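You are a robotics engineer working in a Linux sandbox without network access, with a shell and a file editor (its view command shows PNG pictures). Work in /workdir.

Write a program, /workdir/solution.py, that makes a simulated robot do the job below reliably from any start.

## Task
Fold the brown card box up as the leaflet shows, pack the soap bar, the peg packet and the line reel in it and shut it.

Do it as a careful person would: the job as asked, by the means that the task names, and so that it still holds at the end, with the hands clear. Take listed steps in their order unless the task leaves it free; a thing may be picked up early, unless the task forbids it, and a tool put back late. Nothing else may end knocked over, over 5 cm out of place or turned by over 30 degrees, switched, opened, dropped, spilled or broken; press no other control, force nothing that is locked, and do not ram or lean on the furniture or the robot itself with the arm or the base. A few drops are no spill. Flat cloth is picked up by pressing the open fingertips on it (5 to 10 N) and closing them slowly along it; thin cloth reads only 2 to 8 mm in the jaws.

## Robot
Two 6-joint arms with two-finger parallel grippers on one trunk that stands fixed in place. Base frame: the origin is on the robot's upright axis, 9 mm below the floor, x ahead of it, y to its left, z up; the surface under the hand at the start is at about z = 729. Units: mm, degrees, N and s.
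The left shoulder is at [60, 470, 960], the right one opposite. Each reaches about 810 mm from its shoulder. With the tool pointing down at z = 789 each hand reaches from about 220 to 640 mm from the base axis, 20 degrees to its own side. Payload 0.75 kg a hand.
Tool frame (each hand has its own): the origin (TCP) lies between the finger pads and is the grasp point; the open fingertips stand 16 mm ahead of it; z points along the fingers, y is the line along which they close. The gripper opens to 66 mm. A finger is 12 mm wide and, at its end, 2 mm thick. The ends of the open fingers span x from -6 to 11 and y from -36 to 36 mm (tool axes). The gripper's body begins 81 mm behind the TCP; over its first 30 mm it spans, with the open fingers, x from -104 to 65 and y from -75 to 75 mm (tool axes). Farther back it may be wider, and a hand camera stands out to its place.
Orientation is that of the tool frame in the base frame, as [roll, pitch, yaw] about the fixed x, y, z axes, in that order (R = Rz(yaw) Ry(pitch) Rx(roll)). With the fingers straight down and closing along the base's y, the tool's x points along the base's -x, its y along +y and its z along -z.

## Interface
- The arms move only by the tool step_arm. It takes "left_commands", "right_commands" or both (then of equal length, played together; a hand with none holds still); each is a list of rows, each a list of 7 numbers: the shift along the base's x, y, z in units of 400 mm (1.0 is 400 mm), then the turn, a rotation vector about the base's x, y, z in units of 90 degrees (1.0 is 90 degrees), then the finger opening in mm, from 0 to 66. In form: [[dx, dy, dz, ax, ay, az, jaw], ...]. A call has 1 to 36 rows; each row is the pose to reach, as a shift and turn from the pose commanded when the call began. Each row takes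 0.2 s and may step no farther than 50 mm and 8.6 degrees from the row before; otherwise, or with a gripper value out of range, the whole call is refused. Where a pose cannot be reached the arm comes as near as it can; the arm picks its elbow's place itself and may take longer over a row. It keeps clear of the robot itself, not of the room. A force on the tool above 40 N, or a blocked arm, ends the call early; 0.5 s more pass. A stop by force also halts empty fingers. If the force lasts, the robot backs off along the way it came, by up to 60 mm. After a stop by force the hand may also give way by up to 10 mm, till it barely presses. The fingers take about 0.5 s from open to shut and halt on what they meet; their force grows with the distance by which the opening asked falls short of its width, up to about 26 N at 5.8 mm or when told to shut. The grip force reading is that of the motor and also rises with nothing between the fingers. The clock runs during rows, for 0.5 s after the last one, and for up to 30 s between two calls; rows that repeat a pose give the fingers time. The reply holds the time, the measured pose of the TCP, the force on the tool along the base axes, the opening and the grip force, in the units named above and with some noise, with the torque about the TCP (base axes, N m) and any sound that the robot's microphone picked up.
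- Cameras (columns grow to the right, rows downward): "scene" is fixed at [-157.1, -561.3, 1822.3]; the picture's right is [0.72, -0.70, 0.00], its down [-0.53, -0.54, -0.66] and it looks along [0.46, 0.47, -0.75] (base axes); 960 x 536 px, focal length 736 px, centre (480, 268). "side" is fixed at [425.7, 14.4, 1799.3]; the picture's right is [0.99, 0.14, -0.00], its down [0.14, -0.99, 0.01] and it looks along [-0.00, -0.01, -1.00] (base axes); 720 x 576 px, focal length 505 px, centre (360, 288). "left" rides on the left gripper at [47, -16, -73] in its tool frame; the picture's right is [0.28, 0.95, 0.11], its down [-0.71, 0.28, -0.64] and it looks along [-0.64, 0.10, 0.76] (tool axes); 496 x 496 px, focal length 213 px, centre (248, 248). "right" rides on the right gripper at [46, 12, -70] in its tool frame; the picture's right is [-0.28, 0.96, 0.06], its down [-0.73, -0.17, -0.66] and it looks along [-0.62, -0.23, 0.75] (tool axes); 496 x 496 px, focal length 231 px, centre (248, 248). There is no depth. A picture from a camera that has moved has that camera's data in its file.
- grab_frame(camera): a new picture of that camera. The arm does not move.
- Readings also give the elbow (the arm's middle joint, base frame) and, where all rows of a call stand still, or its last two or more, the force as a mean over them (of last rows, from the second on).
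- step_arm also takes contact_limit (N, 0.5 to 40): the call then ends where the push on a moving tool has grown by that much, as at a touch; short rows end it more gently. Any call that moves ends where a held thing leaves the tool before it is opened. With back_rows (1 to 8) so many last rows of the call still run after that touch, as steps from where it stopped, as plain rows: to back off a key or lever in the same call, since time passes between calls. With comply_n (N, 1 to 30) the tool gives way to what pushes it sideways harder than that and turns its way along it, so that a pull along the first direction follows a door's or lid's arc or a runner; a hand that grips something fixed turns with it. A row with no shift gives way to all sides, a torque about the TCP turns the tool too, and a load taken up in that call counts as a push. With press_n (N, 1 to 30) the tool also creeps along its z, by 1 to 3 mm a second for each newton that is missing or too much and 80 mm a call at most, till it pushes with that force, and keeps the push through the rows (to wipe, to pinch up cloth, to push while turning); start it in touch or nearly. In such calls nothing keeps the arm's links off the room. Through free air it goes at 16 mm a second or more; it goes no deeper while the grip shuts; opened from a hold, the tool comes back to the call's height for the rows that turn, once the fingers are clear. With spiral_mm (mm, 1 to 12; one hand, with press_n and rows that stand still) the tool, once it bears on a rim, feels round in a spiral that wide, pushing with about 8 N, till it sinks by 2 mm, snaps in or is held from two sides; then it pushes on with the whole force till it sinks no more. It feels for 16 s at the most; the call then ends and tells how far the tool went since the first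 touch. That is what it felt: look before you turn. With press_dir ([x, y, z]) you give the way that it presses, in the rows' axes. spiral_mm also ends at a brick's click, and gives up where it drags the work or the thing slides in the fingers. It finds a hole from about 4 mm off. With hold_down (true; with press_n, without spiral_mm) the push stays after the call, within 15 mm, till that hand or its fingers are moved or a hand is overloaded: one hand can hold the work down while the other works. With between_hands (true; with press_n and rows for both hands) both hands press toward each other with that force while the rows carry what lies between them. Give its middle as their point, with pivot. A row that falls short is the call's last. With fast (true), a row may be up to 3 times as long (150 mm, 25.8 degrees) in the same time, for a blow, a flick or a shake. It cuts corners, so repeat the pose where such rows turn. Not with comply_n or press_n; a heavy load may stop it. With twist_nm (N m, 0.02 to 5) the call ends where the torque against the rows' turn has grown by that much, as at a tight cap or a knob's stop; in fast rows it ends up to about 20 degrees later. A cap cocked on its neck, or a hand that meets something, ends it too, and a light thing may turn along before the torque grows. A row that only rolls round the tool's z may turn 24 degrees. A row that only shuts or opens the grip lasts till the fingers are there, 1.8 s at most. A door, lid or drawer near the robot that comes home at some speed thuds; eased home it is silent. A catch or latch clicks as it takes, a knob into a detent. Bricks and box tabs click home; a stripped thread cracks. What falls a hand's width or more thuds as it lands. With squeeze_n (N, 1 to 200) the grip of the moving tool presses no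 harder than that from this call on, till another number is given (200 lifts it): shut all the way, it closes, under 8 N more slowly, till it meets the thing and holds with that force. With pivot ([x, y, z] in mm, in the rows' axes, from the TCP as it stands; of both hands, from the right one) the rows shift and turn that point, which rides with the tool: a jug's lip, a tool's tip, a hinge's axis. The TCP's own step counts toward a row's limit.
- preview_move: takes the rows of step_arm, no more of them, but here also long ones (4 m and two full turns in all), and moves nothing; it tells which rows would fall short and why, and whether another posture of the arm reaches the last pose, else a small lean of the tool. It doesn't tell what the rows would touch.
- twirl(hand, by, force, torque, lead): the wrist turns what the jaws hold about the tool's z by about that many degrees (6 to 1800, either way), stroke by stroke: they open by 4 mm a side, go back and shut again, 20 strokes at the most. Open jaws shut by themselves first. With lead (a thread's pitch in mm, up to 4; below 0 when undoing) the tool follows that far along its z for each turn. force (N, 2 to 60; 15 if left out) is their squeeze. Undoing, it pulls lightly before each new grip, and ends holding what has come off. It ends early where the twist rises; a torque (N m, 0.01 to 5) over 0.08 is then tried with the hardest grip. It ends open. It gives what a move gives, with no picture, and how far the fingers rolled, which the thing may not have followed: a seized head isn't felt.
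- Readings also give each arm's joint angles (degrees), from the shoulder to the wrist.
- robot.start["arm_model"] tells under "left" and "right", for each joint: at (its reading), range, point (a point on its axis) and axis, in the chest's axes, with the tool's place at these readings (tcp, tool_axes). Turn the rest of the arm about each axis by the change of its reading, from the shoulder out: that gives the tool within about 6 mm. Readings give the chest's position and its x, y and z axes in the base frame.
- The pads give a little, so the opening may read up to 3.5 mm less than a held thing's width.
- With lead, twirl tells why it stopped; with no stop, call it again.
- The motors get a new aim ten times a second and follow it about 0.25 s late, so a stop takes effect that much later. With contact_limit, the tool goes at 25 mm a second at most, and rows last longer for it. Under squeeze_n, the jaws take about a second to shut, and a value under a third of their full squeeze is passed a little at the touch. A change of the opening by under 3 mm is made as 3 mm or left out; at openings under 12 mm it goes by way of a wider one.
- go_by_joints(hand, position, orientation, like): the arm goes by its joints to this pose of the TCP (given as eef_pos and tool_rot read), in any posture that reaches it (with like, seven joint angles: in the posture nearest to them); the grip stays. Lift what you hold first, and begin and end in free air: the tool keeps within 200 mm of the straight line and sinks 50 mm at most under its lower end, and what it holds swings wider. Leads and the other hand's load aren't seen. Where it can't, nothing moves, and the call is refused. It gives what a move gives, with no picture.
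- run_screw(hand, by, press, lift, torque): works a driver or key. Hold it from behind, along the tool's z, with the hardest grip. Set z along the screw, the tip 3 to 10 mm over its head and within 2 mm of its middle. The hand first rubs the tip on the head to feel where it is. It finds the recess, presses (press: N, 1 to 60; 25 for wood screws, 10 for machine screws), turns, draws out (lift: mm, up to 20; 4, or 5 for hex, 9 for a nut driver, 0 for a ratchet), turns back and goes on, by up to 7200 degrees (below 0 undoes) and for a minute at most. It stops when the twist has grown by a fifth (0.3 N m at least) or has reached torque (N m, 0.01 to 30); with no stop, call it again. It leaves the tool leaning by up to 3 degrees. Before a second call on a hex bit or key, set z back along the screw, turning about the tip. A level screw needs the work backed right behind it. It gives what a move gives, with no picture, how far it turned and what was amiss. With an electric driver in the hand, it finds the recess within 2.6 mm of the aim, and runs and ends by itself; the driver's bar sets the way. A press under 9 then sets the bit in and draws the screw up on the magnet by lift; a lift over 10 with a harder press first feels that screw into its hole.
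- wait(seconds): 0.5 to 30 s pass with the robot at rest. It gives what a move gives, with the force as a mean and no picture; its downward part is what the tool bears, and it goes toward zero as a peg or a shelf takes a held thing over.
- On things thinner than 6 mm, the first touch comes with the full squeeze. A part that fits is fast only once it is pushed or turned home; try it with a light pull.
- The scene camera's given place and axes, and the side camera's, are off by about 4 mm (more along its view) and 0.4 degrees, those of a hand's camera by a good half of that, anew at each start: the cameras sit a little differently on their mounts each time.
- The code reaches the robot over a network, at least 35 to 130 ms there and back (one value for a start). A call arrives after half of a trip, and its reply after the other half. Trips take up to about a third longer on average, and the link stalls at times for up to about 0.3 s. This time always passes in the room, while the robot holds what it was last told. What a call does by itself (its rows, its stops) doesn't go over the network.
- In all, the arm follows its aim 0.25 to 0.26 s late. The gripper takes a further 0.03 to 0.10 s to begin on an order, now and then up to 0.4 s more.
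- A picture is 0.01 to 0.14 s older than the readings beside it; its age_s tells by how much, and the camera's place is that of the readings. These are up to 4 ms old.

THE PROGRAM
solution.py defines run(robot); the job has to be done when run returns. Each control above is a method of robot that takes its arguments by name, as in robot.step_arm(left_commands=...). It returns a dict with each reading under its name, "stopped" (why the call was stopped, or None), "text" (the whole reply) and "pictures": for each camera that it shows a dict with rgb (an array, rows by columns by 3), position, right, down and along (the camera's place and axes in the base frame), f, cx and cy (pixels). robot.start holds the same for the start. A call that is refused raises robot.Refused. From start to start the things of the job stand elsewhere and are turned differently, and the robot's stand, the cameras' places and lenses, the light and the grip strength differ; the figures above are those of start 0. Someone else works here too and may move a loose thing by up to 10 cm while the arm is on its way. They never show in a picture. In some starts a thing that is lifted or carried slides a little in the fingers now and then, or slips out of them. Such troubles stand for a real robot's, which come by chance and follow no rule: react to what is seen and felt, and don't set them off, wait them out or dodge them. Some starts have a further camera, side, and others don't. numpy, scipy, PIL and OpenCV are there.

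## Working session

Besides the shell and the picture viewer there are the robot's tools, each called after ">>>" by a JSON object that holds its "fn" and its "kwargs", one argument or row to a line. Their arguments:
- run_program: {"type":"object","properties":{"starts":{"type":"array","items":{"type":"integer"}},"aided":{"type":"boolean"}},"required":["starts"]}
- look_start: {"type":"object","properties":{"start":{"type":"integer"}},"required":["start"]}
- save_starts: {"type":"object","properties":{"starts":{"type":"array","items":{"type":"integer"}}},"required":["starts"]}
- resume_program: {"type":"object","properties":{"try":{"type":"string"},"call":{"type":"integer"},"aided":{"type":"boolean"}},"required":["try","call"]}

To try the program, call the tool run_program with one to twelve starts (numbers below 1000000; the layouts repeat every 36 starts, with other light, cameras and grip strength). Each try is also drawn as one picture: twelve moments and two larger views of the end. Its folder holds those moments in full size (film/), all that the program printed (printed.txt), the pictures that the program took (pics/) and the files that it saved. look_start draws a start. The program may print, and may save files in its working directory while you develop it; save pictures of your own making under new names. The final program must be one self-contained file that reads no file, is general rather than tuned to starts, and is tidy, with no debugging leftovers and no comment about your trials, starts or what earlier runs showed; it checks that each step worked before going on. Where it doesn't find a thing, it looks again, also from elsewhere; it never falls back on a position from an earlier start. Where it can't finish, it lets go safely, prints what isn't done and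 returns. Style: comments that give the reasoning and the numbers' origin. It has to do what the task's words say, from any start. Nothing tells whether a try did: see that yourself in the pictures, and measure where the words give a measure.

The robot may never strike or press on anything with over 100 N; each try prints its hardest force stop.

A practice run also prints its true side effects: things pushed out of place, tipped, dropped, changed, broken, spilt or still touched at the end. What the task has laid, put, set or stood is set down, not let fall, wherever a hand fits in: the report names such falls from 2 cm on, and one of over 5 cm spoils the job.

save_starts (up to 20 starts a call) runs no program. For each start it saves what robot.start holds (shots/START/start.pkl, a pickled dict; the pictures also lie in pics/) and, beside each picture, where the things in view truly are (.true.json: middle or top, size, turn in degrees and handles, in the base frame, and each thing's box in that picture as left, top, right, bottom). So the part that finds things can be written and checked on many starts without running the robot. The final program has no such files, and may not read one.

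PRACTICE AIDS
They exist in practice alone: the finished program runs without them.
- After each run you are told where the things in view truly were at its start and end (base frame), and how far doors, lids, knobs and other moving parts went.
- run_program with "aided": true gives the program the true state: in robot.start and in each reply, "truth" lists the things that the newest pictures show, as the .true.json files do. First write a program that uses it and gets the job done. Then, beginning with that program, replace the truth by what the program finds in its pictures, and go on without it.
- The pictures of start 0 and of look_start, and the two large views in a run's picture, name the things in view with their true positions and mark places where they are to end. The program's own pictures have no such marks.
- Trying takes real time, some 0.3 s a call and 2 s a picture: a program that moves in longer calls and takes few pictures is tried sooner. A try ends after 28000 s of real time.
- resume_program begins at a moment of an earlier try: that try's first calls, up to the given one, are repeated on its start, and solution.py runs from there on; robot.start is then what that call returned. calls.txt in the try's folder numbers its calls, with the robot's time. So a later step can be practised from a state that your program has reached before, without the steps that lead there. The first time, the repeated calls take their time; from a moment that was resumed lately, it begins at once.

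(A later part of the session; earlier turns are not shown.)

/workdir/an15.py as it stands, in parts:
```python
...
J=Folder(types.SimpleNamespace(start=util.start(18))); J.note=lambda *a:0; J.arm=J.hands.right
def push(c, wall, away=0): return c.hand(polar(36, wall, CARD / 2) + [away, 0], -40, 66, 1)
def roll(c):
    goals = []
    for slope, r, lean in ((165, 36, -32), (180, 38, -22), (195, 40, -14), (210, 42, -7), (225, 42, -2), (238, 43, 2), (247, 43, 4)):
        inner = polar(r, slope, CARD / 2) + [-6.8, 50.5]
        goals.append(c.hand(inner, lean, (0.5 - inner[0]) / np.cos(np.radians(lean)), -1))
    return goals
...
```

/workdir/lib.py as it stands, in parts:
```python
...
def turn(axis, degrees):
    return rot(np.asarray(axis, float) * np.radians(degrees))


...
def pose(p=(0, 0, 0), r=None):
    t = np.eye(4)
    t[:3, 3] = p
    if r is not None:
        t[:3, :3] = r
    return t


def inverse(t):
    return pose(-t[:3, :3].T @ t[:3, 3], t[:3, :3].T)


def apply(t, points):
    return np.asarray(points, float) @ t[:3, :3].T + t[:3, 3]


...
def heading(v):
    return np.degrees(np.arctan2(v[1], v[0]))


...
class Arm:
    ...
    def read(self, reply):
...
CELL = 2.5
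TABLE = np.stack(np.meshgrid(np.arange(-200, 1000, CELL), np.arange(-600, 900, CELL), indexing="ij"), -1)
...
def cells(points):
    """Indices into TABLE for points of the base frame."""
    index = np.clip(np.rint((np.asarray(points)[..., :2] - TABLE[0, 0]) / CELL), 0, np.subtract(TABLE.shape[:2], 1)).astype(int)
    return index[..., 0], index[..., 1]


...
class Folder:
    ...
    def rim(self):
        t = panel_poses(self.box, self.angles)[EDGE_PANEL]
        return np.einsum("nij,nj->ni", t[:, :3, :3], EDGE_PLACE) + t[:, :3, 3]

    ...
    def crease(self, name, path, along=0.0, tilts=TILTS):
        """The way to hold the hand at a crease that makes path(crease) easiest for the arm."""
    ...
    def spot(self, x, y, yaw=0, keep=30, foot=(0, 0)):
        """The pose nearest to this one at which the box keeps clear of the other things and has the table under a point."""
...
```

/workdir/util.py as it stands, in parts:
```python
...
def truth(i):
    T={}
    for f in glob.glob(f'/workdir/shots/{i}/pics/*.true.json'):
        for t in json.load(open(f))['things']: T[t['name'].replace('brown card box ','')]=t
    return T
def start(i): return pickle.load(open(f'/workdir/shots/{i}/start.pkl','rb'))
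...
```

```bash
cd /workdir && cat >> util.py <<'EOF'
def layout(i):
    """truth of a layout, merged over all saved starts that share it"""
    import os
    T={}
    for j in sorted((int(k) for k in os.listdir('/workdir/shots') if int(k)%36==i%36),key=lambda j:j==i): T.update(truth(j))
    return T
EOF
cat > an16.py <<'EOF'
exec(open('an15.py').read().split('def ops')[0])
def one(i):
    T=util.layout(i); t=T.get('small white tray')
    if not t: return f'{i}:?'
    p=np.array([[-1,-1,0],[1,-1,0],[1,1,0],[-1,1,0]])*(np.array(t['size'])/2-15)@turn(Z,t['yaw']).T+t['centre']
    m=cv2.fillConvexPoly(np.zeros(TABLE.shape[:2],np.uint8),np.array(cells(p)[::-1]).T.astype(np.int32),1)
    J.room=CELL*ndimage.distance_transform_edt(1-m)-15; J.inland=J.room*0+99; J.box=pose([400,300,720])
    J.angles={('side',1):89,('side',-1):89,'front':50,'top':65,**{('ear',s,e):85 for s in (1,-1) for e in (1,-1)}}
    J.box=J.spot(320,60,9,keep=10)
    cs=[J.crease('front',lambda c:[push(c,50),push(c,92)]+roll(c)[::2],along).cost for along in (0,-40)]
    return f'{i}:{J.box[:2,3].astype(int)}{heading(J.box[:3,0]):.0f} {cs[0]:.0f},{cs[1]:.0f}'
from multiprocessing import Pool
print(' | '.join(Pool(2).map(one,range(36))))
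EOF
OMP_NUM_THREADS=1 python3 an16.py | tr -s ' '
```

```text
0:[320 60]9 0,1 | 1:[320 190]9 112,112 | 2:[320 60]9 0,1 | 3:? | 4:[320 180]9 112,112 | 5:[320 60]9 0,1 | 6:[320 170]9 112,37 | 7:[320 100]9 8,2 | 8:[320 60]9 0,1 | 9:[320 140]9 42,16 | 10:[320 70]9 1,1 | 11:[320 60]9 0,1 | 12:[320 180]9 112,112 | 13:[320 60]9 0,1 | 14:[320 140]9 42,16 | 15:[320 60]9 0,1 | 16:[320 80]9 3,1 | 17:[320 60]9 0,1 | 18:[320 60]9 0,1 | 19:[320 120]9 26,7 | 20:[320 60]9 0,1 | 21:[320 180]9 112,112 | 22:[320 170]9 112,37 | 23:[320 60]9 0,1 | 24:[320 60]9 0,1 | 25:[320 60]9 0,1 | 26:[320 60]9 0,1 | 27:[320 120]9 26,7 | 28:[320 90]9 6,1 | 29:[320 60]9 0,1 | 30:[320 130]9 27,9 | 31:[320 60]9 0,1 | 32:[320 60]9 0,1 | 33:[320 60]9 0,1 | 34:[320 80]9 3,1 | 35:[320 60]9 0,1
```

```bash
cd /workdir && python3 - <<'EOF'
s=open('an16.py').read()
a=s.index('    J.box=J.spot'); s=s[:a]+'''    rim=apply(inverse(J.box),J.rim()); rim=rim[(rim[:,2]<16)&(rim[:,1]<100)]; out=[]
    for x in (300,330,360):
        best=(1e9,)
        for yaw in range(-30,46,5):
            for y in range(40,230,5):
                B=pose([x,y,720],turn(Z,yaw))
                if J.room[cells(apply(B,rim))].min()>6:
                    d=np.linalg.norm((apply(B,[-40,-89,0])-J.arm.shoulder)[:2])-yaw*.3
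                    if d<best[0]: best=d,B
                    break
        J.box=best[1]
        cs=[J.crease('front',lambda c:[push(c,50),push(c,92)]+roll(c)[::2],along,(0,-15,15,25)).cost for along in (-25,-50)]
        out.append(f'{J.box[:2,3].astype(int)}{heading(J.box[:3,0]):.0f} d{best[0]:.0f} {cs[0]:.0f},{cs[1]:.0f}')
    return f'{i}: '+' | '.join(out)
from multiprocessing import Pool
print('\\n'.join(Pool(2).map(one,(1,4,6,12,21,22,9,14))))
'''
open('an16.py','w').write(s)
EOF
OMP_NUM_THREADS=1 python3 an16.py | tr -s ' '; python3 -c "
import util;s=util.start(18);print(s['arm_model']['right']['range'])"
```

```text
1: [300 120]30 d544 10,4 | [330 135]20 d566 20,11 | [360 145]20 d589 26,10
4: [300 110]35 d538 8,2 | [330 135]20 d566 20,11 | [360 145]10 d586 73,20
6: [300 130]10 d547 10,6 | [330 125]-5 d558 13,15 | [360 115]-15 d567 112,22
12: [300 110]40 d542 9,3 | [330 135]25 d568 19,8 | [360 150]5 d590 47,25
21: [300 135]10 d551 11,7 | [330 135]0 d565 112,11 | [360 135]0 d578 38,112
22: [300 120]0 d539 10,13 | [330 100]-20 d545 11,28 | [360 90]-20 d548 12,26
9: [300 80]20 d503 0,0 | [330 95]20 d530 5,1 | [360 105]20 d554 18,7
14: [300 95]20 d516 2,0 | [330 105]10 d537 7,3 | [360 100]-5 d548 10,12
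[[-175.0, 175.0], [-104.0, 70.0], [0.0, 0.0], [2.0, 178.0], [-175.0, 175.0], [-105.0, 126.0], [-175.0, 175.0]]
```

```bash
cd /workdir && wc -l src/*.py dev.py fake.py
```

```text
   84 src/a_base.py
  226 src/b_arm.py
  248 src/c_model.py
  189 src/d_eyes.py
   44 src/e_fold.py
  489 src/f_job.py
  123 dev.py
   35 fake.py
 1438 total
```

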